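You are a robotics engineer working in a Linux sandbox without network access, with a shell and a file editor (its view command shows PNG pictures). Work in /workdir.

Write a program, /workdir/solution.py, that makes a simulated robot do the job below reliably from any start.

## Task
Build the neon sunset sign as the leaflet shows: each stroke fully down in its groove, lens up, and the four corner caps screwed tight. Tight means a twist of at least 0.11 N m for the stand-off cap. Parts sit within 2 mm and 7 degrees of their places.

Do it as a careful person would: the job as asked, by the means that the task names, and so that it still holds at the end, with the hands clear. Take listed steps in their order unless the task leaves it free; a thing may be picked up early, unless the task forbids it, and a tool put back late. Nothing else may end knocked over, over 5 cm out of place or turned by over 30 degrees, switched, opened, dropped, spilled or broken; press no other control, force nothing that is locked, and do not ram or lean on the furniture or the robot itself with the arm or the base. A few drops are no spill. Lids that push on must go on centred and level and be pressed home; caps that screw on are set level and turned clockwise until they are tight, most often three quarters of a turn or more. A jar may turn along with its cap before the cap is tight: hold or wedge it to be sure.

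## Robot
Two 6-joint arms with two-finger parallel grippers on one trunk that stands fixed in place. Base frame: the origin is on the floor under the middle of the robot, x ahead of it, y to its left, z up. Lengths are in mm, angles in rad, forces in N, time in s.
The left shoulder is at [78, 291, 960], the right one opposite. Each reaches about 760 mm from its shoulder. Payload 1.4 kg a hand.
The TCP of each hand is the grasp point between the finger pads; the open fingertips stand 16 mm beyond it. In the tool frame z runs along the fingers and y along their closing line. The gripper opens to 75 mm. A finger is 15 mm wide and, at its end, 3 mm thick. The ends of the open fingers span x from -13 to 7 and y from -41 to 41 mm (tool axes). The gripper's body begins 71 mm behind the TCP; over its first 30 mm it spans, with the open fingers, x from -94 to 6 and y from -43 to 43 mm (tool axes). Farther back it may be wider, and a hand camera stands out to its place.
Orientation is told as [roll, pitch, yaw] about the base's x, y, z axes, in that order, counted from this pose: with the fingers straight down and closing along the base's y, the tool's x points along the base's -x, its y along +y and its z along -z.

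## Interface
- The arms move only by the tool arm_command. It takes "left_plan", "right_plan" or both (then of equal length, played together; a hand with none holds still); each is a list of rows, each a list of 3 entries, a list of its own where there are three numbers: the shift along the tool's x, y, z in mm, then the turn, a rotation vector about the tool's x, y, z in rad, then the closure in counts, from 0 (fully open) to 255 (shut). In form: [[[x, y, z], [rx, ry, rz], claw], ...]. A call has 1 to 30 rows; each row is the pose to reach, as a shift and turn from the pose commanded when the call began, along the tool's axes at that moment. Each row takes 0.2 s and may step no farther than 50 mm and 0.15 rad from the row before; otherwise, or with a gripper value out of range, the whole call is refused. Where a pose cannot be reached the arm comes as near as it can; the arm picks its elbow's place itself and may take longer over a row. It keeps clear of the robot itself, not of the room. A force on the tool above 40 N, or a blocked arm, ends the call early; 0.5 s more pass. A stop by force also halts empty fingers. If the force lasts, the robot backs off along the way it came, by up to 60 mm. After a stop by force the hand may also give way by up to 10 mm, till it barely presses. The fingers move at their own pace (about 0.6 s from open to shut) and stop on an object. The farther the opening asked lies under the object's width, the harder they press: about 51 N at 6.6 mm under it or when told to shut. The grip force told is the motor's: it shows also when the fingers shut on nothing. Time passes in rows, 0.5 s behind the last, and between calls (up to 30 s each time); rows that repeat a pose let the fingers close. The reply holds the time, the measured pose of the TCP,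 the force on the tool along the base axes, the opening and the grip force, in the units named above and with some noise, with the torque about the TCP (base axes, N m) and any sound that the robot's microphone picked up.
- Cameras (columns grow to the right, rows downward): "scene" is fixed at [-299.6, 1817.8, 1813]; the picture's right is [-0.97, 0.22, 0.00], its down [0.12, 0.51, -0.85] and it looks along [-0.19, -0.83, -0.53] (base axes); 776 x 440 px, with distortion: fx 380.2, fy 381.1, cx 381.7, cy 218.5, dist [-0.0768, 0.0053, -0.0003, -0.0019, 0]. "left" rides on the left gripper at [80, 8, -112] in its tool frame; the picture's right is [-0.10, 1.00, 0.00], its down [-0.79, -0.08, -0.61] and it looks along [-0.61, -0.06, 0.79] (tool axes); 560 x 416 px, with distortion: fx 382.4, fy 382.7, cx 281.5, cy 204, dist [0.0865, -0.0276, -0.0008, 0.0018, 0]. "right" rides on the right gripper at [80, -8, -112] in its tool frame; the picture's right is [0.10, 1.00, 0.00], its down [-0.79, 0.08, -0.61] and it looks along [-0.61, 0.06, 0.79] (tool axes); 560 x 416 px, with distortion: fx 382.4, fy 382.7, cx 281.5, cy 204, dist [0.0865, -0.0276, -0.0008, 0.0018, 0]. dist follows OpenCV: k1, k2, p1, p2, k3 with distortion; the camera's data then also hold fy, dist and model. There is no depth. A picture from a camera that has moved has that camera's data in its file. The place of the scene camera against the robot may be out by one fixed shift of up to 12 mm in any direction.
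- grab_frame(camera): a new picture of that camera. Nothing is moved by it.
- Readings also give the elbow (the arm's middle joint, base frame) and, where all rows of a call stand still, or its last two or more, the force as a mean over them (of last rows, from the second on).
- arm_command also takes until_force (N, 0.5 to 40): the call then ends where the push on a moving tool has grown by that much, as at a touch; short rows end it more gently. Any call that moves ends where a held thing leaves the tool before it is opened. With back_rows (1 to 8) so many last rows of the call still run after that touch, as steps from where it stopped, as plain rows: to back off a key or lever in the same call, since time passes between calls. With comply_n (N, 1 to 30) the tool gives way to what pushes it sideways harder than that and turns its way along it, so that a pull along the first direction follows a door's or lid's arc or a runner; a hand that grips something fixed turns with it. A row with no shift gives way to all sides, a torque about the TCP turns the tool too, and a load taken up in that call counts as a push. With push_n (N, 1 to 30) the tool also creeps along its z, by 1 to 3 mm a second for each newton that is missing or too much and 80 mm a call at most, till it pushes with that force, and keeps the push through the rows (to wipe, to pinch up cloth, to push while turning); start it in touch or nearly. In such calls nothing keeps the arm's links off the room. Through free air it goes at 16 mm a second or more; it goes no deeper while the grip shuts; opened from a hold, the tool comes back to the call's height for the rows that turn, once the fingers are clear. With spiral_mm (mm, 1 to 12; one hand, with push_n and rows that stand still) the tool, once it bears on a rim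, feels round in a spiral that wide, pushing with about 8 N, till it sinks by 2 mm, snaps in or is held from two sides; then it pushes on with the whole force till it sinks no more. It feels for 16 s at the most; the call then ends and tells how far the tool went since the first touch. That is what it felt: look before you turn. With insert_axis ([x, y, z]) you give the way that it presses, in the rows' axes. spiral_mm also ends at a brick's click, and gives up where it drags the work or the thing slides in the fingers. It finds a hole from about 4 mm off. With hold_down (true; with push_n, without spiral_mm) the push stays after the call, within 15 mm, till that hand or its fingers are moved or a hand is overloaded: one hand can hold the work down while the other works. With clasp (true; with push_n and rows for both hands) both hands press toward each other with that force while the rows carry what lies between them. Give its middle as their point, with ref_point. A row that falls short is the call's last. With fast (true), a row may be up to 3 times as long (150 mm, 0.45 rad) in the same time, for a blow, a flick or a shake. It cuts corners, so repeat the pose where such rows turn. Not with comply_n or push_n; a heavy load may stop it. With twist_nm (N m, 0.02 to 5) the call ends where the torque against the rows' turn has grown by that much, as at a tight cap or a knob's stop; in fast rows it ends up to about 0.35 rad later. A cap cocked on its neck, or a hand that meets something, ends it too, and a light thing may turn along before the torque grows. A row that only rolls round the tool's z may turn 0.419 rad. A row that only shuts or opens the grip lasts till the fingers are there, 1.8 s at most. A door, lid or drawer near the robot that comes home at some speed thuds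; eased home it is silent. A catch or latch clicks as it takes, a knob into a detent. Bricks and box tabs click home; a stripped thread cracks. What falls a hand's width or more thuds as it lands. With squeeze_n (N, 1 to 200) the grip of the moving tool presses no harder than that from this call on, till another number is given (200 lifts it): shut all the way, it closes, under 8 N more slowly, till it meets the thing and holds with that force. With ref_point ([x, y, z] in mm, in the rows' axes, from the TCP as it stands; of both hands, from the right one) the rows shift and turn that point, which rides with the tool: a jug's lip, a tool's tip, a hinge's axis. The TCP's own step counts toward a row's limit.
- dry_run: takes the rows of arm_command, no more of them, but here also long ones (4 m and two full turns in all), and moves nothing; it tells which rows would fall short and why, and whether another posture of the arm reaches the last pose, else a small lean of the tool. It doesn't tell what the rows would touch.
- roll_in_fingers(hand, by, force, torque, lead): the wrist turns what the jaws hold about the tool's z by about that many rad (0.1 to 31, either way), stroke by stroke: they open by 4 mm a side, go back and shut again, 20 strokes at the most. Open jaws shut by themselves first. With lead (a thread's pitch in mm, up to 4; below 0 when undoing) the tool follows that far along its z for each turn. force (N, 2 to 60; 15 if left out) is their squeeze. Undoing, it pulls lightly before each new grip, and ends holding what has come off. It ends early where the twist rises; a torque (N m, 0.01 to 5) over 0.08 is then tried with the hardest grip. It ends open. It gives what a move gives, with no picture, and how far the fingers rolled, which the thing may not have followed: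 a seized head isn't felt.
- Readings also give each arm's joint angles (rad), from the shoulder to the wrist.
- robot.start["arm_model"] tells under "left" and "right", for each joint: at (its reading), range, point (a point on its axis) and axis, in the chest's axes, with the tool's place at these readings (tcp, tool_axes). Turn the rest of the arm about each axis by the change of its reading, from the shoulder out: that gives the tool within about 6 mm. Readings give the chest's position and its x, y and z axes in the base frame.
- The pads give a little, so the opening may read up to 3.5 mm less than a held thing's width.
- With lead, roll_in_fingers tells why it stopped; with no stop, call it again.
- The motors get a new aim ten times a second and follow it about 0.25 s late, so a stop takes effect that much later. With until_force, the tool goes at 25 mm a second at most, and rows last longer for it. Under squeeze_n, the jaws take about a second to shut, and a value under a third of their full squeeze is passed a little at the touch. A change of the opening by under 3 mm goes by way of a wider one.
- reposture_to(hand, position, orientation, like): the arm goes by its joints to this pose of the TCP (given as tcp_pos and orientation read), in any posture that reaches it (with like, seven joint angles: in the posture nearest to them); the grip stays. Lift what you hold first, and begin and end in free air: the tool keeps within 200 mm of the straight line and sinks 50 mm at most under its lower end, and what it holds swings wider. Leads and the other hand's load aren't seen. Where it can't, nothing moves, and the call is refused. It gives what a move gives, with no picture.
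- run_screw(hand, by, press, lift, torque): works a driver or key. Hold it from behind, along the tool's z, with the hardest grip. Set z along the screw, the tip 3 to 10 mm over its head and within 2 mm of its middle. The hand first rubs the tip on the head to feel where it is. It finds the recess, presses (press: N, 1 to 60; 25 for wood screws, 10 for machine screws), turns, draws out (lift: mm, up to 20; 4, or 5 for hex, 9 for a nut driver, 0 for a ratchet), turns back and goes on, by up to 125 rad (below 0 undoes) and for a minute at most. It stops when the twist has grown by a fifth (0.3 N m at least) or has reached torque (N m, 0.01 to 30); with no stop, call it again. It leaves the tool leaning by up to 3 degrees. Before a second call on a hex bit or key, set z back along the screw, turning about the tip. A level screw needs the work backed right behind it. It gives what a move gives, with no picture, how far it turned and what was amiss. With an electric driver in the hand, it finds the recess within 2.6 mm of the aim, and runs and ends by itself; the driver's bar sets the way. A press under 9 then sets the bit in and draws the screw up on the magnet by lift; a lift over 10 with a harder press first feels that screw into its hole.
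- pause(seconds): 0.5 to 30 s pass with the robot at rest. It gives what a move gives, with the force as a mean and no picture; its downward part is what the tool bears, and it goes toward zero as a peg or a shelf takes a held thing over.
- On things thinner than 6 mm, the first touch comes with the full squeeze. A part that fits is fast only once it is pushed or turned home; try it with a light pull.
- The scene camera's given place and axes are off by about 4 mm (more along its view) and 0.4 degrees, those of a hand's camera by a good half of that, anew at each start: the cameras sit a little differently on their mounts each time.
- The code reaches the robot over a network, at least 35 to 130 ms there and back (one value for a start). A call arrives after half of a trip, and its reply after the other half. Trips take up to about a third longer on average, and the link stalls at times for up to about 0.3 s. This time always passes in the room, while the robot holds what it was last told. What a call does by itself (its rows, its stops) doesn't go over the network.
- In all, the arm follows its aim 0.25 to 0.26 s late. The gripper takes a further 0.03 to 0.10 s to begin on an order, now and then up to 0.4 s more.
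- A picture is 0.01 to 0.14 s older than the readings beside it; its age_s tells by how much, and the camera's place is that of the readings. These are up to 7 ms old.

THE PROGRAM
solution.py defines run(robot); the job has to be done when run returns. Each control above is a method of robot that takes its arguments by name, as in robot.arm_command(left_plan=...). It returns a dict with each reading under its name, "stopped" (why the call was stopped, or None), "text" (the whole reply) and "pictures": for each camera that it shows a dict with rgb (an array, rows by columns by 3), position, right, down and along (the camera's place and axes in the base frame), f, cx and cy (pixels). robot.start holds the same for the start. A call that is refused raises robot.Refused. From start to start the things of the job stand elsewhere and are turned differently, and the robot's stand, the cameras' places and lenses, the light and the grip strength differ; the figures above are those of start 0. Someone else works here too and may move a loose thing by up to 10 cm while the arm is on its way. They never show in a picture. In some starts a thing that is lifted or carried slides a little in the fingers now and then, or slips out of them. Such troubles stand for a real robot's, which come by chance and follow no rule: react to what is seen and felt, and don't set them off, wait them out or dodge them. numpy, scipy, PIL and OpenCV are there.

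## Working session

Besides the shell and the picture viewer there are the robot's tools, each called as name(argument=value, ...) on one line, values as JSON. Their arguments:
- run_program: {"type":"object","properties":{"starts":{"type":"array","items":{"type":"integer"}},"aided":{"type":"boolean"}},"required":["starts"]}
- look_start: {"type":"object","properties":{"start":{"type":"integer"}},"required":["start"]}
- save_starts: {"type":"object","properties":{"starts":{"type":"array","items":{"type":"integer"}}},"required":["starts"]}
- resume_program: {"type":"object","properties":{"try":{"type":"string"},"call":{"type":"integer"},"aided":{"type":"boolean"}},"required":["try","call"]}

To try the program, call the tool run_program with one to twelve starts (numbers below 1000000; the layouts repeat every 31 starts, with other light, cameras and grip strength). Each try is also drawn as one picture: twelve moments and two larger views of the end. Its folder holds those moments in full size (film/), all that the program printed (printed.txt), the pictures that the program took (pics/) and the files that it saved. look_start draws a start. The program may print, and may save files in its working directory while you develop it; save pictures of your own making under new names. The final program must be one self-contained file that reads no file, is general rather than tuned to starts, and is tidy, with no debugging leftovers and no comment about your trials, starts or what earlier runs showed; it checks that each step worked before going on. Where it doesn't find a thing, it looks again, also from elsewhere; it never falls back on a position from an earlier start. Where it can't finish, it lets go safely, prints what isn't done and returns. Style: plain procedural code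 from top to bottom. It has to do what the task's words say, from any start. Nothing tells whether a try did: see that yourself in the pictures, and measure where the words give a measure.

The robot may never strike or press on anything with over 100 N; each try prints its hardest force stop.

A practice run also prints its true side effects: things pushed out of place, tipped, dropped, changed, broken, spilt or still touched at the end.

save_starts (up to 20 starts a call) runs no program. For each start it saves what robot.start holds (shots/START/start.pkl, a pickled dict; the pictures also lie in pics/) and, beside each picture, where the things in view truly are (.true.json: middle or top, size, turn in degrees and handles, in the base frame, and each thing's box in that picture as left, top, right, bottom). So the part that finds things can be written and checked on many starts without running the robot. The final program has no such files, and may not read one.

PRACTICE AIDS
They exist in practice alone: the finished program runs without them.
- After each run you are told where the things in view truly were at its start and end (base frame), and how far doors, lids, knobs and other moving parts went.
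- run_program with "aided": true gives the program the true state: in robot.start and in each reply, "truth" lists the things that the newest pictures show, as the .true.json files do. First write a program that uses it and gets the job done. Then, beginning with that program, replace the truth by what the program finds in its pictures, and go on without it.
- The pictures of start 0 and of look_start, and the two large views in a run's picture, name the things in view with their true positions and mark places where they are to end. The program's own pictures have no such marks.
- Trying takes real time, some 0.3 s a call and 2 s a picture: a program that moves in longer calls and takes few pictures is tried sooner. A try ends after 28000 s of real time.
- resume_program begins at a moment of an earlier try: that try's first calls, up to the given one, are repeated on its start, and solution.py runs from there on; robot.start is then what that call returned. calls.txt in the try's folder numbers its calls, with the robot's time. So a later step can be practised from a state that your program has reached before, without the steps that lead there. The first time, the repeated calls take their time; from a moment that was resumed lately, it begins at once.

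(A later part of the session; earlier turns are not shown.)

```bash
cd /workdir/dev; cat src/p1_geom.py src/p2_board.py
```

```text
"""Builds the neon sunset sign: sixteen strokes into their grooves, then four screw caps.

The arms' readings are some degrees off, so the grooved board serves as a calibration
target.  Every grasp and every insertion is aimed with the hand's own camera and is
checked in a picture afterwards.  Lengths are in mm; poses are 4 x 4 matrices.
"""
import math

import cv2
import numpy as np
from scipy.optimize import least_squares
from scipy.spatial.transform import Rotation

# ---------------------------------------------------------------- poses

FINGERS_DOWN = np.diag([-1.0, 1.0, -1.0])


def pose(place=(0, 0, 0), turn=(0, 0, 0)):
    """The pose with this place and this rotation vector."""
    T = np.eye(4)
    T[:3, :3] = cv2.Rodrigues(np.array(turn, float))[0]
    T[:3, 3] = place
    return T


def flat_pose(x, y, z, yaw):
    return pose((x, y, z), (0, 0, yaw))


def inverse(T):
    out = np.eye(4)
    out[:3, :3] = T[:3, :3].T
    out[:3, 3] = -T[:3, 3] @ T[:3, :3]
    return out


def apply(T, points):
    return np.asarray(points, float) @ T[:3, :3].T + T[:3, 3]


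def turn_of(T):
    return Rotation.from_matrix(T[:3, :3]).as_rotvec()


def yaw_of(T):
    return math.atan2(T[1, 0], T[0, 0])


def lean_of(T):
    """The angle in degrees between a pose's z axis and the upright."""
    return math.degrees(math.acos(np.clip(T[2, 2], -1, 1)))


def wrap(angle):
    return (angle + math.pi) % (2 * math.pi) - math.pi


def norm(vectors):
    return np.linalg.norm(vectors, axis=-1)


def unit(vectors):
    return vectors / (norm(vectors)[..., None] + 1e-9)


def shifted(T, shift):
    return pose(shift) @ T


def raised(T, height):
    return shifted(T, (0, 0, height))


def turned(T, turn, about):
    """The pose T turned by a rotation vector (base axes) about a point."""
    return pose(about, turn) @ pose(-np.asarray(about, float)) @ T


def blend(A, B, share):
    step = inverse(A) @ B
    return A @ pose(step[:3, 3] * share, turn_of(step) * share)


def tool_pose(tip, yaw, tilt, side=0.0):
    """The TCP's pose with the fingertips at tip, leaning by tilt toward the heading yaw."""
    T = pose(tip, (0, 0, yaw)) @ pose(turn=(0, -tilt, 0)) @ pose(turn=(side, 0, 0))
    T[:3, :3] = T[:3, :3] @ FINGERS_DOWN
    return T @ pose(-TIP)


# ---------------------------------------------------------------- the kit

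TABLE_Z = 740.0
BOARD_Z = 770.0
BOARD_HALF = np.array([170.0, 120.0])
GROOVE_DEPTH = 4.4
GROOVE_HALF_WIDTH = 4.5
STUDS = np.array([[-153.0, -103.0], [153.0, -103.0], [-153.0, 103.0], [153.0, 103.0]])
STUD_RADIUS, STUD_HEIGHT = 3.0, 9.7
CAP_RADIUS, CAP_TOP_RADIUS, CAP_HEIGHT = 11.4, 9.5, 14.0
STROKE_HEIGHT = 15.0
PROFILE = np.array([[3.2, 0], [4, 1.3], [4, 11], [3.46, 13], [2, 14.46], [0, 15],
                    [-2, 14.46], [-3.46, 13], [-4, 11], [-4, 1.3], [-3.2, 0]])
SUNK_PROFILE = np.vstack([[[3.9, 3.7], [4, 3.9]], PROFILE[2:-2], [[-4, 3.9], [-3.9, 3.7]]])


def rounded(corners, radius):
    """A polyline with its corners rounded."""
    corners = np.array(corners, float)
    line = [corners[0]]
    for a, b, c in zip(corners, corners[1:], corners[2:]):
        u, v = unit(a - b), unit(c - b)
        half = math.acos(u @ v) / 2
        middle = b + unit(u + v) * radius / math.sin(half)
        first = b + u * radius / math.tan(half) - middle
        sweep = (2 * half - math.pi) * np.sign(u[0] * v[1] - u[1] * v[0])
        angles = math.atan2(first[1], first[0]) + np.linspace(0, sweep, 9)
        line += list(middle + radius * np.c_[np.cos(angles), np.sin(angles)])
    return np.array(line + [corners[-1]])


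def wave(half_length, swing):
    x = np.linspace(-1, 1, 41)
    return np.c_[half_length * x, swing * np.sin(math.pi * x)]


def arc(radius):
    angles = np.linspace(math.pi + 0.012, -0.012, 41)
    return radius * np.c_[np.cos(angles), np.sin(angles)]


# Each groove's middle line; its stroke is half a millimetre shorter at either end.
LINES = {
    'sun': arc(35.9),
    'ray': np.array([[-17.5, 0], [17.5, 0]]),
    'hull': rounded([[-13.3, 22.5], [0, 0], [64.05, 0], [81.2, 21.85]], 9.9),
    'mainsail': rounded([[0, 74.45], [0, 0], [53.95, 0], [21.75, 58.35]], 7.3),
    'jib': rounded([[40.25, 60.4], [0, 0], [38.45, 0]], 7.1),
    'long wave': wave(40.35, 4.85),
    'short wave': wave(28.35, 3.4),
    'gull': rounded([[-21.45, 16.2], [0, 0], [21.45, 16.2]], 9.3),
}
LINE_MIDDLES = {kind: (line.min(0) + line.max(0)) / 2 for kind, line in LINES.items()}
REVERSIBLE = ('ray', 'long wave', 'short wave')

# The grooves in the leaflet's order: kind, x, y and degrees in the board's frame.
GROOVES = [
    ('sun', -65.9, -20.0, 0.1),
    ('ray', -134.45, 2.3, 162), ('ray', -108.25, 38.35, 126), ('ray', -65.9, 52.05, 90),
    ('ray', -23.6, 38.3, 54), ('ray', 2.55, 2.3, 18),
    ('hull', 59.25, -35.0, 0.4), ('mainsail', 96.05, 8.0, 0), ('jib', 36.05, 8.0, 0),
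    ('long wave', -99.8, -63.95, -0.35), ('long wave', 0.15, -63.95, -0.35),
    ('long wave', 100.1, -63.95, -0.35),
    ('short wave', -49.95, -97.95, -0.45), ('short wave', 49.95, -97.95, -0.45),
    ('gull', -110.65, 79.2, 8.1), ('gull', 6.5, 77.2, -10.0),
]


def line_length(kind):
    return norm(np.diff(LINES[kind], axis=0)).sum()


def along_line(kind, distances):
    """Points and tangents at these distances along a stroke, about the stroke's middle."""
    line = LINES[kind] - LINE_MIDDLES[kind]
    run = np.r_[0, np.cumsum(norm(np.diff(line, axis=0)))]

    def at(d):
        return np.c_[np.interp(d, run, line[:, 0]), np.interp(d, run, line[:, 1])]

    return at(distances), unit(at(distances + 1.0) - at(distances - 1.0))


def seat_of(groove):
    """The pose, in the board's frame, of a stroke that is fully down in this groove."""
    kind, x, y, degrees = GROOVES[groove]
    return flat_pose(x, y, -GROOVE_DEPTH, math.radians(degrees)) @ pose((*LINE_MIDDLES[kind], 0))


def stroke_mesh(kind, profile=PROFILE, spacing=2.5):
    """Rings of surface points along a stroke; the stroke's foot is at z = 0."""
    length = line_length(kind)
    points, tangents = along_line(kind, np.linspace(0.5, length - 0.5, int(length / spacing)))
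    across = tangents[:, ::-1] * [-1, 1]
    flat = points[:, None] + across[:, None] * profile[None, :, :1]
    return np.dstack([flat, np.broadcast_to(profile[:, 1], flat.shape[:2])])


def board_edges():
    """Points, outward normals and groove numbers (-1: the rim) of the board's edges."""
    points, normals, owners = [], [], []
    for groove, (kind, *_) in enumerate(GROOVES):
        length, seat = line_length(kind), seat_of(groove)
        middle, tangents = along_line(kind, np.linspace(2, length - 2, int(length / 3)))
        across = tangents[:, ::-1] * [-1, 1]
        ends, outward = along_line(kind, np.array([0, length]))
        outward = outward * [[-1], [1]]
        beside = 1.3 * outward[:, ::-1] * [-1, 1]
        local = np.vstack([middle + GROOVE_HALF_WIDTH * across, middle - GROOVE_HALF_WIDTH * across,
                           ends + beside, ends - beside])
        points.append(local @ seat[:2, :2].T + seat[:2, 3])
        normals.append(np.vstack([across, -across, outward, outward]) @ seat[:2, :2].T)
        owners += [groove] * len(local)
    run = np.linspace(-0.97, 0.97, 40)[:, None]
    for normal in np.array([[1.0, 0], [-1, 0], [0, 1], [0, -1]]):
        points.append((normal + run * normal[::-1]) * BOARD_HALF)
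        normals.append(np.tile(normal, (len(run), 1)))
        owners += [-1] * len(run)
    return np.vstack(points), np.vstack(normals), np.array(owners)


def round_mesh(radius, height):
    angles = np.linspace(0, 2 * math.pi, 16, endpoint=False)
    return np.array([np.c_[radius * np.cos(angles), radius * np.sin(angles), np.full(16, z)] for z in (0, height)])


KINDS = [*LINES, 'cap']
MESHES = {**{kind: stroke_mesh(kind) for kind in LINES}, 'cap': round_mesh(CAP_RADIUS, CAP_HEIGHT - 1)}
# A ray that has toppled lies with its lens toward y.
FALL = pose((0, -STROKE_HEIGHT / 2, 4), (-math.pi / 2, 0, 0))
MESHES['fallen ray'] = apply(FALL, MESHES['ray'])
MESHES['stud'] = round_mesh(STUD_RADIUS, STUD_HEIGHT - 0.5)
EDGE_POINTS, EDGE_NORMALS, EDGE_OWNERS = board_edges()

# ---------------------------------------------------------------- the arms

HANDS = ('left', 'right')
SIDE = {'left': 1, 'right': -1}
OTHER = {'left': 'right', 'right': 'left'}
SHOULDER = {hand: np.array([60.0, 300.0 * SIDE[hand], 960.0]) for hand in HANDS}
UPPER_ARM, FOREARM, FOREARM_BEND = 264.0, math.hypot(245, 60), math.atan2(60, 245)
SHOULDER_REACH, WRIST_DROP = 20.0, 74.0
WRIST_IN_TOOL = np.array([-44.0, 0.0, -166.3])
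JOINT_LOW = np.array([-2.58, -1.535, 0.035, -1.535, 0.035, -2.059])
JOINT_HIGH = np.array([3.01, 2.059, 3.054, 1.535, 3.106, 2.059])
STRAIGHTEST_ELBOW = 0.41
JOINT_STIFFNESS = np.array([80.0, 80.0, 80.0, 10.0, 10.0, 10.0])
TIP = np.array([0.0, 0.0, 16.0])
FULL_OPENING = 75.0
# The plate that carries the arms, and the corners of the hand by which the robot keeps clear of it.
PLATE_FRONT, PLATE_HALF_WIDTH, PLATE_TOP = 173.0, 450.0, 842.0
HAND_CORNERS = np.array([(x, y, z, 1.0) for x in (-92, 2) for y in (-34, 34) for z in (-71, -86, -101)]
                        + [(x, y, z, 1.0) for x in (75, 100) for y in (-24, 24) for z in (-100, -134)])


def camera_mount(hand):
    T = pose((79.6, 7.8 * SIDE[hand], -112.2))
    ahead = unit(np.array([-0.6092, -0.0597 * SIDE[hand], 0.7907]))
    right = np.array([-0.0975 * SIDE[hand], 0.9952, 0.0])
    right = unit(right - ahead * (ahead @ right))
    T[:3, :3] = np.c_[right, np.cross(ahead, right), ahead]
    return T


MOUNT = {hand: camera_mount(hand) for hand in HANDS}


def forward(hand, joints):
    """The TCP's pose(s) at these joint angles."""
    q, s = np.asarray(joints, float), SIDE[hand]
    heading, elbow = -s * q[..., 0], q[..., 1] + q[..., 2] - FOREARM_BEND
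    pitch = q[..., 1] + q[..., 2] + q[..., 3] - math.pi
    out = (SHOULDER_REACH + UPPER_ARM * np.sin(q[..., 1]) + FOREARM * np.sin(elbow)
           - WRIST_DROP * np.sin(pitch))
    up = UPPER_ARM * np.cos(q[..., 1]) + FOREARM * np.cos(elbow) - WRIST_DROP * np.cos(pitch)
    wrist = np.stack([pitch, s * (q[..., 4] - math.pi / 2), s * q[..., 5]], -1)
    axes = (Rotation.from_rotvec(heading[..., None] * [0, 0, 1])
            * Rotation.from_euler('YXZ', wrist)).as_matrix() @ FINGERS_DOWN
    T = np.zeros(q.shape[:-1] + (4, 4))
    T[..., :3, :3], T[..., 3, 3] = axes, 1
    T[..., :3, 3] = (SHOULDER[hand] + np.stack([out * np.cos(heading), out * np.sin(heading), up], -1)
                     - axes @ WRIST_IN_TOOL)
    return T


def backward(hand, T):
    """The joint angles for the TCP's pose(s); out of reach, the elbow comes out straight."""
    s, axes = SIDE[hand], T[..., :3, :3] @ FINGERS_DOWN
    wrist = T[..., :3, 3] + T[..., :3, :3] @ WRIST_IN_TOOL - SHOULDER[hand]
    heading = np.arctan2(wrist[..., 1], wrist[..., 0])
    cos, sin = np.cos(heading)[..., None], np.sin(heading)[..., None]
    ahead = cos * axes[..., 0, :] + sin * axes[..., 1, :]
    beside = cos * axes[..., 1, :] - sin * axes[..., 0, :]
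    pitch = np.arctan2(ahead[..., 2], axes[..., 2, 2])
    out = np.hypot(wrist[..., 0], wrist[..., 1]) - SHOULDER_REACH + WRIST_DROP * np.sin(pitch)
    up = wrist[..., 2] + WRIST_DROP * np.cos(pitch)
    span = np.hypot(out, up)
    at_shoulder = (UPPER_ARM ** 2 + span ** 2 - FOREARM ** 2) / (2 * UPPER_ARM * span)
    at_elbow = (UPPER_ARM ** 2 + FOREARM ** 2 - span ** 2) / (2 * UPPER_ARM * FOREARM)
    shoulder = math.pi / 2 - np.arctan2(up, out) - np.arccos(np.clip(at_shoulder, -1, 1))
    elbow = math.pi + FOREARM_BEND - np.arccos(np.clip(at_elbow, -1, 1))
    return np.stack([-s * heading, shoulder, elbow, pitch - shoulder - elbow + math.pi,
                     math.pi / 2 - s * np.arcsin(np.clip(beside[..., 2], -1, 1)),
                     s * np.arctan2(beside[..., 0], beside[..., 1])], -1)


# ---------------------------------------------------------------- what is known

# An arm's errors: six joint offsets, its base's shift, its camera's shift and turn, the sag of
# three joints and its base's lean.
ERROR_SPREAD = np.r_[np.radians([2, 2, 2, 4, 4, 6]), [2, 2, 2], [2.5, 2.5, 2.5],
                     np.radians([0.3, 0.3, 0.3]), np.radians([0.15, 0.3, 0.2, 0.4])]
USUAL_SAG = np.radians([0.22, 0.35, 0.25])
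USUAL_LEAN = math.radians(-0.75)
WRIST_PLAY = math.radians(0.1)

ARM = {}
WORLD = {}


def joint_errors(errors, joints):
    """How far the joints truly stand from their readings."""
    q = np.asarray(joints, float)
    upper, fore = np.sin(q[..., 1]), np.sin(q[..., 1] + q[..., 2] - FOREARM_BEND)
    wrist = np.sin(q[..., 1] + q[..., 2] + q[..., 3]) + 0.12 * np.cos(q[..., 5])
    sideways = np.cos(q[..., 4]) - 0.25 * np.sin(q[..., 5])
    off = np.zeros(q.shape) + errors[:6]
    off[..., 1:4] += (errors[15:18] + USUAL_SAG) * np.stack(
        [1.3 * upper + fore + 0.3 * wrist - 1.7, 1.7 * fore + 0.6 * wrist - 1.6, 1.6 * wrist], -1)
    off[..., 3] += WRIST_PLAY * np.tanh(wrist / 0.07)
    off[..., 4] += WRIST_PLAY * np.tanh(sideways / 0.08)
    return off


def base_error(hand, errors):
    return turned(pose(errors[6:9]), (0, errors[18] + USUAL_LEAN, 0), SHOULDER[hand])


def true_pose(hand, joints, errors=None):
    """Where the TCP truly is at these joint readings."""
    errors = ARM[hand]['errors'] if errors is None else errors
    return base_error(hand, errors) @ forward(hand, joints + joint_errors(errors, joints))


def true_joints(hand, T):
    return backward(hand, inverse(base_error(hand, ARM[hand]['errors'])) @ T)


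def readings_of(hand, joints):
    errors = ARM[hand]['errors']
    return joints - joint_errors(errors, joints - joint_errors(errors, joints - errors[:6]))


def readings_for(hand, T):
    """The joint readings at which the TCP truly has the pose(s) T."""
    return readings_of(hand, true_joints(hand, T))


def true_mount(hand, errors=None):
    errors = ARM[hand]['errors'] if errors is None else errors
    return shifted(MOUNT[hand], errors[9:12]) @ pose(turn=errors[12:15])


def ease(hand, T):
    """The room, in rad, that the joints have at the pose(s) T; below 0 it is out of reach."""
    joints = true_joints(hand, T)
    read = readings_of(hand, joints)
    room = np.minimum(read - JOINT_LOW, JOINT_HIGH - read).min(-1)
    elbow = np.minimum(read[..., 2], joints[..., 2])
    x, y, z, _ = np.moveaxis(forward(hand, read) @ HAND_CORNERS.T, -2, 0)
    gap = np.max([x - PLATE_FRONT, np.abs(y) - PLATE_HALF_WIDTH, z - PLATE_TOP - 12], 0).min(-1)
    return np.min([room - 0.05, (elbow - 0.42) / 2, (2.75 - elbow) / 2, (gap - 2) / 120], 0)

# ---------------------------------------------------------------- pictures

def make_view(hand, picture, joints, width):
    """A hand camera's picture with its lens and with the camera's pose by the calibration."""
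    rgb = np.ascontiguousarray(picture['rgb'])
    view = {
        'hand': hand, 'joints': joints, 'width': width, 'rgb': rgb,
        'smooth': cv2.GaussianBlur(rgb.astype(np.float32), (0, 0), 0.6),
        'lens': np.array([[picture['f'], 0, picture['cx']],
                          [0, picture.get('fy', picture['f']), picture['cy']], [0, 0, 1]]),
        'dist': np.array(picture.get('dist', np.zeros(5)), float),
        'camera': true_pose(hand, joints) @ true_mount(hand),
    }
    view['free'] = free_of_hand(view)
    return view


def to_pixels(view, points):
    """The pixels of points that are given in the camera's frame."""
    depth = np.maximum(points[..., 2], 1e-3)
    x, y = points[..., 0] / depth, points[..., 1] / depth
    k1, k2, p1, p2, k3 = view['dist']
    r2 = np.minimum(x * x + y * y, 2.0)
    radial = 1 + r2 * (k1 + r2 * (k2 + r2 * k3))
    x, y = np.clip(x, -5, 5), np.clip(y, -5, 5)
    lens = view['lens']
    return np.stack([lens[0, 0] * (x * radial + 2 * p1 * x * y + p2 * (r2 + 2 * x * x)) + lens[0, 2],
                     lens[1, 1] * (y * radial + p1 * (r2 + 2 * y * y) + 2 * p2 * x * y) + lens[1, 2]], -1)


def project(view, points, camera=None):
    return to_pixels(view, apply(inverse(view['camera'] if camera is None else camera), points))


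def on_level(view, pixels, height):
    """Where the lines of sight through these pixels meet the level at this height."""
    flat = cv2.undistortPoints(np.asarray(pixels, float).reshape(-1, 1, 2), view['lens'], view['dist'])
    sight = np.c_[flat[:, 0], np.ones(len(flat))] @ view['camera'][:3, :3].T
    eye = view['camera'][:3, 3]
    return eye + sight * ((height - eye[2]) / np.minimum(sight[:, 2], -1e-3))[:, None]


def at_pixels(mask, pixels):
    """A mask's values at these pixels; False outside of the picture."""
    x, y = np.rint(pixels[..., 0]).astype(int), np.rint(pixels[..., 1]).astype(int)
    inside = (x >= 0) & (y >= 0) & (x < mask.shape[1]) & (y < mask.shape[0])
    return inside & (mask[np.clip(y, 0, mask.shape[0] - 1), np.clip(x, 0, mask.shape[1] - 1)] > 0)


def sample(image, pixels):
    """A picture's values at a two-dimensional array of pixels."""
    pixels = pixels.astype(np.float32)
    return cv2.remap(image, pixels[..., 0], pixels[..., 1], cv2.INTER_LINEAR, borderMode=cv2.BORDER_REPLICATE)


def fill_hull(mask, pixels):
    cv2.fillConvexPoly(mask, cv2.convexHull(np.int32(np.rint(pixels * 16))), 1, shift=4)


# A finger's cross-sections from its tip back: z, front x, back x, thickness.
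FINGER = np.array([[16, 5.7, -5, 3.0], [-3, 5.7, -19, 5.5], [-18, 5.7, -30, 10.5], [-45, 6, -55, 21.0],
                   [-62, 6, -80, 25.0], [-72, 6, -94, 25.0]])
BODY_ROW = 320


def finger_points(width, side):
    return np.array([[[x, side * (0.507 * width + y), z] for x in (front, back) for y in (0, thick)]
                     for z, front, back, thick in FINGER])


def free_of_hand(view):
    """The pixels that neither the hand itself nor the arms' plate hides."""
    rows, columns = view['rgb'].shape[:2]
    grid = np.dstack(np.meshgrid(np.arange(2, columns, 4), np.arange(2, rows, 4)))
    places = on_level(view, grid, min(PLATE_TOP, view['camera'][2, 3] - 1)).reshape(*grid.shape[:2], 3)
    hidden = np.uint8((places[..., 0] < PLATE_FRONT - 8) & (np.abs(places[..., 1]) < PLATE_HALF_WIDTH)
                      & (view['camera'][2, 3] > PLATE_TOP))
    hidden = cv2.resize(hidden, (columns, rows), interpolation=cv2.INTER_NEAREST)
    for side in (1, -1):
        pixels = project(view, finger_points(view['width'], side), true_mount(view['hand']))
        for near, far in zip(pixels, pixels[1:]):
            fill_hull(hidden, np.vstack([near, far]))
    hidden[BODY_ROW:] = 1
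    margin = 7 if len(ARM[view['hand']]['sights']) >= 5 else 21
    free = 1 - cv2.dilate(hidden, np.ones((margin, margin), np.uint8))
    free[:2], free[:, :2], free[:, -2:] = 0, 0, 0
    return free


def peaks(strength, offsets, reach):
    """For each row of edge strengths the offset of the best edge, and that edge's strength."""
    best = np.argmax(strength * np.exp(-0.5 * (offsets / reach) ** 2), 1)
    inner = (best > 0) & (best < len(offsets) - 1)
    best, rows = np.clip(best, 1, len(offsets) - 2), np.arange(len(best))
    before, top, after = strength[rows, best - 1], strength[rows, best], strength[rows, best + 1]
    fine = np.clip(0.5 * (before - after) / np.minimum(before - 2 * top + after, -1e-6), -1, 1)
    return offsets[best] + fine * (offsets[1] - offsets[0]), top * inner


def robust_step(jacobian, misses, scale, stiffness=0.0, pull=0.0):
    """A least-squares step that disregards outliers, and the information behind it."""
    step = np.zeros(jacobian.shape[1])
    for _ in range(5):
        weights = 1 / (1 + ((misses + jacobian @ step) / scale) ** 2)
        information = jacobian.T @ (weights[:, None] * jacobian)
        step = -np.linalg.solve(information + stiffness + 1e-6 * np.eye(len(step)),
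                                jacobian.T @ (weights * misses) + pull)
    return step, information


def edge_jacobian(view, relative, points, normals):
    """How pixels move along their normals as the points' frame shifts and turns in itself."""
    base = to_pixels(view, apply(relative, points))
    steps = np.diag([0.1] * 3 + [0.001] * 3)
    moved = [to_pixels(view, apply(relative @ pose(s[:3], s[3:]), points)) for s in steps]
    return np.stack([((m - base) * normals).sum(1) / s.sum() for m, s in zip(moved, steps)], 1)


# ---------------------------------------------------------------- the board

def board_outline(eye):
    """The board's edges that show from this place: points, outward normals, and +1 where the inside is brighter."""
    slope = ((eye[:2] - EDGE_POINTS) * EDGE_NORMALS).sum(1) / eye[2]
    empty, wall = (EDGE_OWNERS >= 0) & ~np.isin(EDGE_OWNERS, list(WORLD['filled'])), np.abs(slope) * GROOVE_DEPTH
    floor = empty & (wall < 2 * GROOVE_HALF_WIDTH - 2.5)
    # A groove has a bright floor and dark walls; of the board's rim only the far side is sharp.
    sorts = [(floor & (slope >= 0), 0, 1), (floor & (slope < 0), -GROOVE_DEPTH, 1),
             (empty & (slope < 0) & (wall > 3), 0, -1), (empty & (slope > 0) & (wall > 2 * GROOVE_HALF_WIDTH), 0, -1),
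             ((EDGE_OWNERS < 0) & (slope < 0), 0, -1)]
    points, normals, signs = (np.concatenate(column) for column in zip(*[
        (np.c_[EDGE_POINTS[chosen], np.full(chosen.sum(), z)], EDGE_NORMALS[chosen], np.full(chosen.sum(), sign))
        for chosen, z, sign in sorts]))
    return points, np.c_[normals, np.zeros(len(normals))], signs


def measure_board(view, relative, reach, free):
    """Board edges in the picture: their points, pixel normals and how far off they lie."""
    points, outward, signs = board_outline(inverse(relative)[:3, 3])
    pixels = to_pixels(view, apply(relative, points))
    tangents = to_pixels(view, apply(relative, points + np.cross(outward, [0, 0, 0.5]))) - pixels
    normals = unit(tangents[:, ::-1] * [1, -1])
    scale = ((to_pixels(view, apply(relative, points + outward)) - pixels) * normals).sum(1)
    seen = (apply(relative, points)[:, 2] > 30) & at_pixels(free, pixels) & (np.abs(scale) > 0.5)
    if seen.sum() < 5:
        return None
    points, pixels, normals = points[seen], pixels[seen], (normals * np.sign(scale)[:, None])[seen]
    offsets = np.arange(-reach - 1, reach + 1.01, 0.5)
    profile = np.sqrt(sample(view['smooth'], pixels[:, None] + normals[:, None] * offsets[:, None]).mean(2))
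    off, strength = peaks((profile[:, :-2] - profile[:, 2:]) * signs[seen, None], offsets[1:-1], reach)
    found = strength > 0.28
    return points[found], normals[found], off[found], seen.sum()


ANYWHERE = np.diag([0.002] * 3 + [100.0] * 3)


def fit_board(view, relative, reaches=(8, 5, 3, 2, 2), stiffness=None):
    """Refines the board's pose in the camera's frame by its edges and its strokes; None if unseen."""
    bare, moved, strokes = view['free'].copy(), np.zeros(6), []
    for groove in sorted(WORLD['filled'], key=lambda groove: norm((relative @ seat_of(groove))[:3, 3])):
        strokes.append((GROOVES[groove][0], seat_of(groove), bare.copy()))
        bare[silhouette(view, GROOVES[groove][0], view['camera'] @ relative @ seat_of(groove), 3) > 0] = 0
    for reach in reaches:
        edges = measure_board(view, relative, reach, bare)
        found = [(*edges, np.ones(len(edges[0])))] if edges else []
        for kind, seat, free in strokes:
            edges = measure_thing(view, kind, relative @ seat, reach + 1, free, sunk=True)
            if edges:
                # A stroke has some play in its groove, which counts for more from close by.
                play = 1 + 220 / norm(apply(relative @ seat, edges[0][::2]))
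                found.append((apply(seat, edges[0][::2]), edges[1][::2], edges[2][::2], edges[3] / 2, play))
        if sum(len(edges[0]) for edges in found) < 15:
            return None
        points, normals, off, play = (np.concatenate([edges[k] for edges in found]) for k in (0, 1, 2, 4))
        jacobian, off = edge_jacobian(view, relative, points, normals) / play[:, None], off / play
        step, information = robust_step(jacobian, -off, max(reach / 5, 0.6), ANYWHERE if stiffness is None else stiffness,
                                        0 if stiffness is None else stiffness @ moved)
        relative, moved = relative @ pose(step[:3], step[3:]), moved + step
    hits = int((np.abs(jacobian @ step - off) < 0.8).sum())
    return {'relative': relative, 'information': information, 'hits': hits,
            'share': hits / sum(edges[3] for edges in found)}


def groove_template(yaw):
    image = np.zeros((140, 140), np.float32)
    for groove, (kind, *_) in enumerate(GROOVES):
        line = apply(pose(turn=(0, 0, yaw)) @ seat_of(groove), MESHES[kind][:, 5])[:, :2]
        cv2.polylines(image, [np.int32((line + 210) / 3 * 8)], False, 1, 2, shift=3)
    image = cv2.GaussianBlur(image, (0, 0), 1.2)
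    return image - cv2.GaussianBlur(image, (0, 0), 4)


def search_board(view, middle, span, yaws):
    """Looks for the grooves' pattern within span of a place, at these yaws."""
    run = np.arange(-span - 210, span + 210, 3.0)
    x, y = np.meshgrid(middle[0] + run, middle[1] + run)
    begun = bool(WORLD['filled'])
    pixels = project(view, np.dstack([x, y, np.full_like(x, BOARD_Z + 3 * begun)]))
    above = (np.max if begun else np.min)(sample(view['smooth'], pixels), 2)
    ground = cv2.morphologyEx(above, cv2.MORPH_OPEN, np.ones((6 + 2 * begun,) * 2, np.uint8))
    ridges = np.clip((above - ground) / (ground + 10), 0, 0.8) * at_pixels(view['free'], pixels)
    guesses = []
    for yaw in yaws:
        _, score, _, (col, row) = cv2.minMaxLoc(
            cv2.matchTemplate(ridges.astype(np.float32), groove_template(yaw), cv2.TM_CCORR))
        guesses.append((score, x[0, col] + 210, y[row, 0] + 210, yaw))
    fits = [fit_board(view, inverse(view['camera']) @ flat_pose(x, y, BOARD_Z, yaw), (12, 10, 8, 6, 4, 3, 2, 2))
            for _, x, y, yaw in sorted(guesses, reverse=True)[:6]]
    return max(filter(sound_fit, fits), key=lambda fit: fit['hits'], default=None)


def sound_fit(fit):
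    return fit is not None and fit['hits'] >= 60 and fit['share'] > 0.5


# ---------------------------------------------------------------- calibration

def record_board(view, fit):
    """Keeps a sight of the board for the calibration."""
    middle = apply(inverse(fit['relative']) @ inverse(MOUNT[view['hand']]), TIP)
    carry = np.eye(6)
    carry[:3, 3:] = -np.cross(np.eye(3), middle)
    spread = (carry @ np.linalg.inv(fit['information'] / 0.5 ** 2 + 1e-6 * np.eye(6)) @ carry.T
              + np.diag([0.6 ** 2] * 3 + [0.002 ** 2] * 3))
    ARM[view['hand']]['sights'].append({'joints': view['joints'], 'relative': fit['relative'] @ pose(middle),
                                        'middle': middle, 'whiten': np.linalg.inv(np.linalg.cholesky(spread))})


def stacked(records):
    return {key: np.array([record[key] for record in records]) for key in records[0]} if records else None


def softened(misses, scale):
    return (misses / (1 + (misses ** 2).sum(1, keepdims=True) / scale) ** 0.25).ravel()


def calibrate(marks=()):
    """Fits both arms' errors and the board's place to the sights of the board and of loose things."""
    count = len(ERROR_SPREAD)
    sights = {hand: stacked(ARM[hand]['sights']) for hand in HANDS}
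    marks = {hand: stacked([mark for mark in marks if mark['hand'] == hand]) for hand in HANDS}

    def misses(x):
        from_board = inverse(flat_pose(x[-3], x[-2], BOARD_Z, x[-1] / 200))
        out, places, things = [x[:-3]], [], []
        for hand, errors in zip(HANDS, x[:-3].reshape(2, count) * ERROR_SPREAD):
            mount = true_mount(hand, errors)
            if sights[hand]:
                gap = from_board @ true_pose(hand, sights[hand]['joints'], errors) @ mount @ sights[hand]['relative']
                miss = np.c_[gap[:, :3, 3] - sights[hand]['middle'], Rotation.from_matrix(gap[:, :3, :3]).as_rotvec()]
                out.append(softened(np.einsum('nij,nj->ni', sights[hand]['whiten'], miss), 40))
            if marks[hand]:
                cameras = true_pose(hand, marks[hand]['joints'], errors) @ mount
                eyes, lines = cameras[:, :3, 3], np.einsum('nij,nj->ni', cameras[:, :3, :3], marks[hand]['line'])
                places += list(eyes + lines * ((marks[hand]['height'] - eyes[:, 2]) / lines[:, 2])[:, None])
                things += list(marks[hand]['thing'])
        if places:
            same = np.equal.outer(things, things)
            out.append(softened((places - same @ places / same.sum(1)[:, None])[:, :2] / 1.2, 6))
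        return np.concatenate(out)

    board = WORLD['board']
    start = np.r_[ARM['left']['errors'] / ERROR_SPREAD, ARM['right']['errors'] / ERROR_SPREAD,
                  board[:2, 3], 200 * yaw_of(board)]
    x = least_squares(misses, start, max_nfev=8).x
    for hand, errors in zip(HANDS, x[:-3].reshape(2, count) * ERROR_SPREAD):
        ARM[hand]['errors'] = errors
    WORLD['board'] = flat_pose(x[-3], x[-2], BOARD_Z, x[-1] / 200)
    WORLD['misses'] = misses(x)  #DBG
```

```bash
cd /workdir/dev; cat src/p4_motion.py src/p7_a_look.py; cat src/dbg.py; cat ld.py; cat ins.py
```

```text
# ---------------------------------------------------------------- moving

SHUT = 255


def claw_for(width):
    return int(np.clip(round(SHUT * (1 - width / FULL_OPENING)), 0, SHUT))


def take_readings(reply):
    for hand in HANDS:
        T = pose(reply[hand + '_tcp_pos'])
        T[:3, :3] = Rotation.from_euler('xyz', reply[hand + '_orientation']).as_matrix() @ FINGERS_DOWN
        ARM[hand].update(read=T, joints=backward(hand, T), width=reply[hand + '_width'])
    WORLD['time'] = reply['t']  #DBG
    WORLD['reply'] = {k: v for k, v in reply.items() if k not in ('pictures', 'truth')}  #DBG


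def tool(hand):
    """Where the TCP is."""
    return true_pose(hand, ARM[hand]['joints'])


def aim(hand):
    """Where the TCP was last told to be."""
    return true_pose(hand, backward(hand, ARM[hand]['aim']))


def within_a_row(A, B):
    step = inverse(A) @ B
    return max(norm(step[:3, 3]) / 48, norm(turn_of(step)) / 0.14)


def drive(hand, path, claw=None, **options):
    """Plays a list of true poses; True where it ran to its end."""
    arm = ARM[hand]
    arm['claw'] = arm['claw'] if claw is None else claw
    aims, rows = [arm['aim']] + list(forward(hand, readings_for(hand, np.array(path)))), []
    for A, B in zip(aims, aims[1:]):
        count = max(1, math.ceil(within_a_row(A, B) / (3 if options.get('fast') else 1)))
        rows += [blend(A, B, (i + 1) / count) for i in range(count)]
    while rows:
        steps = [inverse(arm['aim']) @ T for T in rows[:30]]
        count = next((i for i, step in enumerate(steps) if norm(turn_of(step)) > 2.7), len(steps))
        plan = [[step[:3, 3].tolist(), turn_of(step).tolist(), arm['claw']] for step in steps[:count]]
        arm['aim'], rows = rows[count - 1], rows[count:]
        reply = WORLD['robot'].arm_command(**{hand + '_plan': plan}, **options)
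        take_readings(reply)
        trace('drive', reply, plan)  #DBG
        if reply['stopped'] or 'out of reach' in reply['text']:
            log('STOPPED', reply['stopped'])  #DBG
            arm.update(aim=arm['read'], adrift=True)
            return False
    return True


def anchor(hand):
    """After a stop the arm's own aim isn't known; in free air this sets it anew."""
    arm, robot = ARM[hand], WORLD['robot']
    if arm['adrift']:
        angles = Rotation.from_matrix(arm['aim'][:3, :3] @ FINGERS_DOWN).as_euler('xyz')
        try:
            reply = robot.reposture_to(hand=hand, position=arm['aim'][:3, 3].tolist(), orientation=angles.tolist(),
                                       like=np.insert(arm['joints'], 2, 0).tolist())
        except robot.Refused:
            log('REFUSED anchor')  #DBG
            return
        take_readings(reply)
        trace('anchor', reply, None)  #DBG
        arm['adrift'] = False


def set_grip(hand, width, **options):
    return drive(hand, [aim(hand)], claw_for(width), **options)


def unload(hand):
    """Takes all but a little of the push off the tool; slowly, or the arm would spring up."""
    start, now = aim(hand), tool(hand)
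    end = pushing(hand, now, apply(now, TIP), (0, 0, -0.6), 0)
    drive(hand, [blend(start, end, share) for share in (0.22, 0.44, 0.62, 0.77, 0.88, 0.96, 1)])


def rise(hand, height):
    return drive(hand, [within_reach(hand, raised(tool(hand), share * height + 3)) for share in (0, 0.15, 0.4, 0.7, 1)])


def lag_of(hand):
    """How far the joints' aims lie beyond the joints."""
    return backward(hand, ARM[hand]['aim']) - ARM[hand]['joints']


def pushing(hand, T, point, force, lag):
    """The aim at which the soft arm, with its tool held at the pose T, pushes with a force at a point."""
    joints = readings_for(hand, T)
    local = inverse(true_pose(hand, joints)) @ [*point, 1]
    levers = (true_pose(hand, joints + 0.001 * np.eye(6)) @ local)[:, :3] - point
    joints = joints + lag + levers @ force / JOINT_STIFFNESS
    joints[2] = max(joints[2], STRAIGHTEST_ELBOW)
    return true_pose(hand, np.clip(joints, JOINT_LOW + 0.01, JOINT_HIGH - 0.01))


def miss_of(hand, goal):
    """How far the fingertips are from their place at the goal, and the turn that is left."""
    now = tool(hand)
    return apply(goal, TIP) - apply(now, TIP), turn_of(goal @ inverse(now))


def settle(hand, goal, level, height, turn=0.02, tries=6):
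    """Creeps up to a pose until it is within these distances of it, sideways and in height."""
    for attempt in range(tries + 1):
        shift, twist = miss_of(hand, goal)
        log('  settle', shift, np.degrees(twist))  #DBG
        beside = norm(shift[:2]) > level or norm(twist) > turn
        if attempt == tries or not beside and abs(shift[2]) < height:
            return not beside and abs(shift[2]) < height
        # Small corrections to the side would upset the height, through the joints' friction.
        end = goal if beside or norm(shift) > 8 else raised(tool(hand), shift[2])
        start, end = aim(hand), pushing(hand, end, end[:3, 3], np.zeros(3), lag_of(hand))
        shares = (0.35, 0.62, 0.82, 0.94, 1) if norm(shift) > 8 else (0.5, 0.85, 1)
        if not drive(hand, [blend(start, end, share) for share in shares]):
            return False


def look(hand):
    """A new view from this hand's camera."""
    reply = WORLD['robot'].grab_frame(camera=hand)
    view = make_view(hand, reply['pictures'][hand], ARM[hand]['joints'], ARM[hand]['width'])
    WORLD['truth'] = reply.get('truth')  #DBG
    keep_view(view, reply['pictures'][hand])  #DBG
    return view


def swing(hand, start, end):
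    """Poses along the joints' own way from start to end, nowhere lower than the straight line."""
    first, last = readings_for(hand, start), readings_for(hand, end)
    fine = true_pose(hand, first + np.linspace(0, 1, 11)[:, None] * (last - first))
    count = math.ceil(10.5 * max(within_a_row(A, B) for A, B in zip(fine, fine[1:])) + 1e-6)
    shares = np.linspace(0, 1, count + 1)[1:]
    path = true_pose(hand, first + shares[:, None] * (last - first))
    path[:, 2, 3] = np.maximum(path[:, 2, 3], start[2, 3] + shares * (end[2, 3] - start[2, 3]))
    return list(path)

# ---------------------------------------------------------------- looking again

def known(kind):
    return [thing for thing in WORLD['things'] if thing['kind'] == kind]


def forget(thing):
    WORLD['things'] = things_but(thing)


def nearer_hand(point):
    return min(HANDS, key=lambda hand: norm(point - SHOULDER[hand]))


def visit(hand, T):
    """A view from this pose, with the other arm out of the way."""
    park(OTHER[hand])
    travel(hand, T, SHUT)
    return look(hand)


def views_of(point, distance, first=None):
    """Views of a point, one after the other, from ever other sides."""
    first = first or nearer_hand(point)
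    for hand, roll, tilt in ((first, 0, 0), (first, 60, 10), (OTHER[first], 0, 10), (first, -60, 10)):
        T = view_pose(hand, point, distance, roll * SIDE[hand], tilt)
        if T is not None:
            yield visit(hand, T)


def close_views(hand, T, degrees):
    """Close views of a thing at the pose T from about these directions in its frame, then from farther off."""
    maps, poses = height_maps(), []
    for off in np.radians([0, 25, -25, 50, -50]):
        for yaw in yaw_of(T) + np.radians(degrees) + off:
            for tilt in np.radians([15, 25, 33]):
                at = tool_pose(T[:3, 3] + [-12 * math.cos(yaw), -12 * math.sin(yaw), 62], yaw, tilt)
                if ease(hand, at) > 0.03 and clearance(maps, at, hand_points(hand, 50)) > 15:
                    poses.append((3 * abs(off) + norm(turn_of(inverse(tool(hand)) @ at)), yaw, at))
                    break
    while poses:
        _, yaw, at = min(poses, key=lambda entry: entry[0])
        poses = [entry for entry in poses if abs(wrap(entry[1] - yaw)) > 0.6]
        park(OTHER[hand])
        travel(hand, at, claw_for(50))
        yield look(hand)
    yield from views_of(T[:3, 3], 220)


def loose_pixels(view):
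    """The free pixels less those of the strokes and caps that are in place."""
    board, mask = WORLD['board'], view['free'].copy()
    for groove in WORLD['filled']:
        mask[silhouette(view, GROOVES[groove][0], board @ seat_of(groove), 3) > 0] = 0
    for stud in WORLD['capped']:
        mask[silhouette(view, 'cap', pose(stud_place(stud) + [0, 0, 2]), 5) > 0] = 0
    return mask


def without_grooves(view, mask):
    """A mask less the empty grooves, whose floors look like white strokes."""
    mask = mask.copy()
    for groove, (kind, *_) in enumerate(GROOVES):
        pixels = project(view, apply(WORLD['board'] @ seat_of(groove), MESHES[kind][:, [1, 9]] + [0, 0, 1]))
        if groove not in WORLD['filled'] and at_pixels(view['free'], pixels).any():
            cv2.polylines(mask, [np.int32(pixels[:, 0]), np.int32(pixels[:, 1])], False, 0, 3)
            cv2.fillPoly(mask, [np.int32(np.vstack([pixels[:, 0], pixels[::-1, 1]]))], 0)
    return mask


def take_in(view, kind):
    """Notes a thing of this kind that the view shows and that isn't known yet; True if there is one."""
    mask, beside_board = loose_pixels(view), off_board(view)
    loose = dict(view, free=without_grooves(view, mask) if COLOUR_OF[kind] == 'white' else mask)
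    kinds = [other for other, colour in COLOUR_OF.items() if colour == COLOUR_OF[kind]]
    wanted = kinds if COLOUR_OF[kind] == 'yellow' else [kind]
    fits = (find_things(loose, kinds, TABLE_Z, lambda place: on_open_table(place) and beside_board(place))
            + find_things(loose, kinds, BOARD_Z, lambda place: not beside_board(place)))
    log('  take_in', kind, [(f['kind'], f['pose'][:3, 3].round().tolist(), round(float(f['score']), 2)) for f in fits])  #DBG
    new = [fit for fit in fits if fit['kind'] in wanted and fit['score'] > 0.42
           and all(norm((fit['pose'] - thing['pose'])[:2, 3]) > 13 for other in wanted for thing in known(other))]
    if new:
        fit = max(new, key=lambda fit: fit['score'])
        on_board = fit['pose'][2, 3] > TABLE_Z + 15
        WORLD['things'].append(new_thing(fit['kind'], levelled(fit['pose'], BOARD_Z if on_board else TABLE_Z), on_board))
    return bool(new)


def search(kind, near):
    """Looks for a missing thing, first near a place and then all over the table."""
    log('SEARCH', kind, near)  #DBG
    if any(take_in(view, kind) for view in views_of(near, 270)):
        return True
    locate_board()
    WORLD['searches'] += 1
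    aside = (0, 0, 0, 9 * (WORLD['searches'] % 3 - 1), 0)
    poses = [(hand, within_reach(hand, mirrored_pose(hand, *np.add(spot, aside)))) for hand in HANDS for spot in SURVEY]
    poses.sort(key=lambda entry: (entry[0] != nearer_hand(near), norm(entry[1][:2, 3] - near[:2]) // 150))
    return any(take_in(visit(hand, T), kind) for hand, T in poses)


def see_board(view, near, hidden=0):
    """Measures where the board lies as this hand sees it in this posture; False if it isn't seen."""
    board, about = WORLD['board'], pose((near[0], near[1], BOARD_Z))
    view = dict(view, free=view['free'] & (1 - hidden))
    fit = fit_board(view, inverse(view['camera']) @ board,
                    stiffness=stiffness_about(board, about, (3, 3, 1.0, 0.004, 0.004, 0.02)))
    if fit:  #DBG
        d = inverse(about) @ view['camera'] @ fit['relative'] @ inverse(board) @ about  #DBG
        log('  board', d[:3, 3], np.degrees(turn_of(d)), fit['hits'], fit['share'])  #DBG
    if not fit or fit['hits'] < 30 or fit['share'] < 0.52:
        return False
    WORLD['board'] = view['camera'] @ fit['relative']
    return True


def see_stud(view, stud):
    """Shifts the board's place so that a bare stud is where it shows, bright on the dark board."""
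    T, run = WORLD['board'] @ pose((*STUDS[stud], 0)), np.arange(-24, 25) / 4
    body, about = (silhouette(view, 'stud', T, margin) for margin in (0, 4))
    ground = np.zeros(body.shape, np.uint8)
    fill_hull(ground, project(view, apply(WORLD['board'], np.c_[(BOARD_HALF - 4) * np.sign(STUDS), np.zeros(4)])))
    ground &= view['free'] & (1 - held_pixels(view))
    shifts = np.dstack([*np.meshgrid(run, run), np.zeros((len(run),) * 2)]).reshape(-1, 3)
    middle = apply(T, (0, 0, STUD_HEIGHT / 2))
    moves = project(view, middle + shifts) - project(view, middle)
    pixels, inside = np.argwhere(about)[:, ::-1], body[about > 0] > 0
    dark = at_pixels(ground, pixels)
    if dark.sum() < 50:
        return
    shade = view['smooth'][..., :2].sum(2)
    bright = np.float32(ground * (np.clip(5 * (shade / np.median(shade[about & ground > 0][~inside[dark]]) - 1.1), 0, 1) - 0.5))
    scores = sample(bright, pixels + moves[:, None]) @ (2.0 * inside - 1) / (0.5 * len(pixels))
    log('  stud', stud, shifts[scores.argmax()] @ WORLD['board'][:3, :3], scores.max())  #DBG
    if scores.max() > 0.45:
        WORLD['board'] = shifted(WORLD['board'], shifts[scores.argmax()])


def locate_board(hand=None):
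    """Finds the board anew, from views of the whole of it; False if it isn't found."""
    board = WORLD['board']
    for count, view in enumerate(views_of(board[:3, 3], 280, hand)):
        view = dict(view, free=view['free'] & (1 - held_pixels(view)))
        fit = search_board(view, board[:2, 3], 135, yaw_of(board) + np.radians(np.arange(-45, 46, 3)) * (1 + count // 2))
        T = fit and view['camera'] @ fit['relative']
        log('  locate', fit and (fit['hits'], round(float(fit['share']), 2), T[:3, 3].round(1).tolist(), round(math.degrees(yaw_of(T)), 1), round(lean_of(T), 1)), true_board())  #DBG
        if fit and fit['hits'] > 130 and abs(T[2, 3] - BOARD_Z) < 8 and lean_of(T) < 3:
            WORLD['board'] = levelled(T, BOARD_Z)
            return True
    return False

import pickle, time, copy  #DBG
VIEWS = []  #DBG
TRACE = []  #DBG
def log(*a):  #DBG
    line = ' '.join(str(x) for x in ['[%.0f c%d v%d]' % (WORLD.get('time', 0), WORLD.get('calls', 0), len(VIEWS) - 1)] + [np.round(x, 2).tolist() if isinstance(x, (np.ndarray, float, np.floating)) else x for x in a])  #DBG
    open('log.txt', 'a').write(line + '\n')  #DBG
def trace(tag, reply, plans):  #DBG
    TRACE.append((tag, {k: v for k, v in reply.items() if k not in ('pictures', 'truth')}, {h: ARM[h]['aim'].copy() for h in HANDS}))  #DBG
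    WORLD['calls'] = WORLD.get('calls', 0) + 1  #DBG
    extra = [l for l in reply['text'].split('\n') if l and not l.startswith(('left_', 'right_', 'chest', 't:', 'stops so far')) and 'joints allow' not in l]  #DBG
    if extra: log('TEXT', *extra)  #DBG
def snapshot():  #DBG
    return copy.deepcopy(dict(arm={h: dict(ARM[h], held=ARM[h]['held'] and dict(ARM[h]['held'], view=None)) for h in HANDS}, world={k: v for k, v in WORLD.items() if k not in ('robot', 'table', 'unseen', 'fixtures', 'misses', 'reply', 'truth', 'views')}))  #DBG
def keep_view(view, picture):  #DBG
    WORLD['calls'] = WORLD.get('calls', 0) + 1  #DBG
    view['n'] = len(VIEWS)  #DBG
    s = snapshot()  #DBG
    for h in HANDS: s['arm'][h]['sights'] = [0] * len(s['arm'][h]['sights'])  #DBG
    VIEWS.append(dict(hand=view['hand'], joints=view['joints'], width=view['width'], picture={k: v for k, v in picture.items() if k != 'rgb'}, state=s, truth=WORLD.get('truth')))  #DBG
def dump():  #DBG
    pickle.dump(dict(views=VIEWS, trace=TRACE, arm={h: dict(ARM[h], held=None) for h in HANDS}, world={k: v for k, v in WORLD.items() if k not in ('robot', 'views')}), open('dump.pkl', 'wb'))  #DBG
def off_seat(T, groove, board=None):  #DBG
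    d = inverse((WORLD['board'] if board is None else board) @ seat_of(groove)) @ T  #DBG
    if d[0, 0] < 0: d = pose(turn=(0, 0, math.pi)) @ d  #DBG
    return np.r_[d[:3, 3], np.degrees(turn_of(d))]  #DBG
def true_near(place):  #DBG
    things = [t for t in WORLD.get('truth') or [] if 'board' not in t['name']]  #DBG
    t = min(things, key=lambda t: norm(np.array(t['centre']) - place), default=None)  #DBG
    return t and (t['name'], t['centre'], t.get('yaw'), t.get('tilt'), t.get('foot_top_z'))  #DBG
def true_board():  #DBG
    return [(t['centre'][:2], t['yaw']) for t in WORLD.get('truth') or [] if 'board' in t['name']]  #DBG
import lib,glob,pickle,cv2,numpy as np,json,re,copy
from lib import *
from sheet import sheet
np.set_printoptions(linewidth=200,suppress=True)
lib.log=lambda *a: print(*[np.round(x, 2).tolist() if isinstance(x, (np.ndarray, float, np.floating)) else x for x in a])
def load(run):
    d=glob.glob(f'/workdir/runs/{run}')[0]
    D=pickle.load(open(d+'/dump.pkl','rb'))
    D['files']=[f for f in sorted(glob.glob(d+'/pics/*.png'),key=lambda f:int(f.split('/')[-1].split('_')[0])) if '/000_' not in f]
    ARM.clear(); ARM.update(copy.deepcopy(D['arm'])); WORLD.clear(); WORLD.update(copy.deepcopy(D['world'])); D['dir']=d
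    return D
def getview(D,i,final=False):
    v=D['views'][i]; pic=dict(v['picture']); pic['rgb']=cv2.imread(D['files'][i])[...,::-1]
    if not final:
        s=copy.deepcopy(v['state']); ARM.update(s['arm']); WORLD.update(s['world'])
    w=make_view(v['hand'],pic,v['joints'],v['width']); w['n']=i
    return w
def bgr(view): return view['rgb'][...,::-1].copy()
def crop(view,c,r,z,gamma=1.0):
    M=np.array([[z,0,-z*(c[0]-r[0])],[0,z,-z*(c[1]-r[1])]],float)
    im=cv2.warpAffine(bgr(view),M,(int(2*r[0]*z),int(2*r[1]*z)),flags=cv2.INTER_CUBIC)
    im=(255*(im/255.)**gamma).astype(np.uint8)
    return im,lambda p:(np.asarray(p)-np.array(c)+r)*z
def dots(im,P,col=(0,255,255),r=1):
    for p in np.reshape(P,(-1,2)):
        if abs(p).max()<5000: cv2.circle(im,(int(p[0]*8),int(p[1]*8)),int(r*8),col,-1,cv2.LINE_AA,3)
def draw(im,v,kind,T,f=lambda p:p,col=(0,255,255),r=1,sunk=False):
    rel=inverse(v['camera'])@T; p,d,a,b=(SUNK_CREASES if sunk else CREASES)[kind].transpose(1,0,2); s=inverse(rel)[:3,3]-p
    dots(im,f(to_pixels(v,apply(rel,p[((a*s).sum(1)>0)!=((b*s).sum(1)>0)]))),col,r)
KN={'neon sun':'sun','neon ray':'ray','neon hull':'hull','neon mainsail':'mainsail','neon jib':'jib','long neon wave':'long wave','short neon wave':'short wave','neon gull':'gull','stand-off cap':'cap'}
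def truth(s):
    th={}
    for c in ['scene','left','right']:
        for t in json.load(open(f'/workdir/shots/{int(s)%31}/pics/000_{c}.true.json'))['things']: th[(t['name'],tuple(t['centre']))]=t
    return list(th.values())
def show(D,idx,cols=4,scale=0.85,zoom=None):
    ims=[]
    for i in idx:
        im=cv2.imread(D['files'][i])
        if zoom: im=cv2.resize(im[max(0,150-zoom*3//4):150+zoom*3//4,280-zoom:280+zoom],None,fx=280/zoom,fy=280/zoom,interpolation=cv2.INTER_CUBIC)
        cv2.putText(im,'v%d'%i,(5,im.shape[0]-8),0,0.7,(0,255,255),2); ims.append(im)
    sheet(ims,cols,scale=scale)
import sys,glob,re,json
for f in sorted(glob.glob('/workdir/runs/%s/log.txt'%sys.argv[1])):
    print('==',f.split('/')[-2]); out=''
    for l in open(f):
        m=re.match(r'\[(\d+) c\d+ v(-?\d+)\]\s+(.*)',l)
        if not m: continue
        t,v,s=m.groups()
        if s.startswith('GROOVE'): print(out); out='%4s %s:'%(t,s[7:])
        elif s.startswith('STUD'): print(out); out='%4s %s:'%(t,s)
        elif s.startswith('WAY'): w=s.split(); out+=' W(%s,%s,p%s,r%s,c%s)'%tuple(w[2:7])
        elif s.startswith('I tap'): p=json.loads(re.search(r'\[.*?\]',s).group()); out+=' t%.1f'%p[2]
        elif s.startswith('I final'): p=json.loads(re.search(r'\[.*?\]',s).group()); out+=' F%.1f'%p[2]
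        elif s.startswith('C tap'): p=json.loads(re.search(r'\[.*?\]',s).group()); out+=' t%.1f'%p[2]
        elif s.startswith('C final'): p=json.loads(re.search(r'\[.*?\]',s).group()); out+=' F%.1f'%p[2]
        elif s.startswith('offset'): out+=' off%s'%s.split()[2]
        elif s.startswith('cap height'): out+=' h'+(re.search(r'\(np.float64\((.*?)\)|None',s).group(1) or 'None')
        elif s.startswith('PLAN'): out+=' P' if s.rstrip().endswith(("'')",)) else ' P(stage)' if 'None' not in s else ' P(None)'
        elif re.match(r'NOT|FAILED|SLID|DROPPED|SEARCH|PULL|AWAY|RAKE|STAND|REFUSED|TURNING',s): out+=' '+'_'.join(s.split()[:2 if s.startswith('NOT') else 1])+'@v'+v
        elif s.startswith('STOPPED') and 'twist' not in s and 'torque' not in s: out+=' STOP(%s)@v%s'%(s[8:30],v)
    print(out, 'end',t)
```

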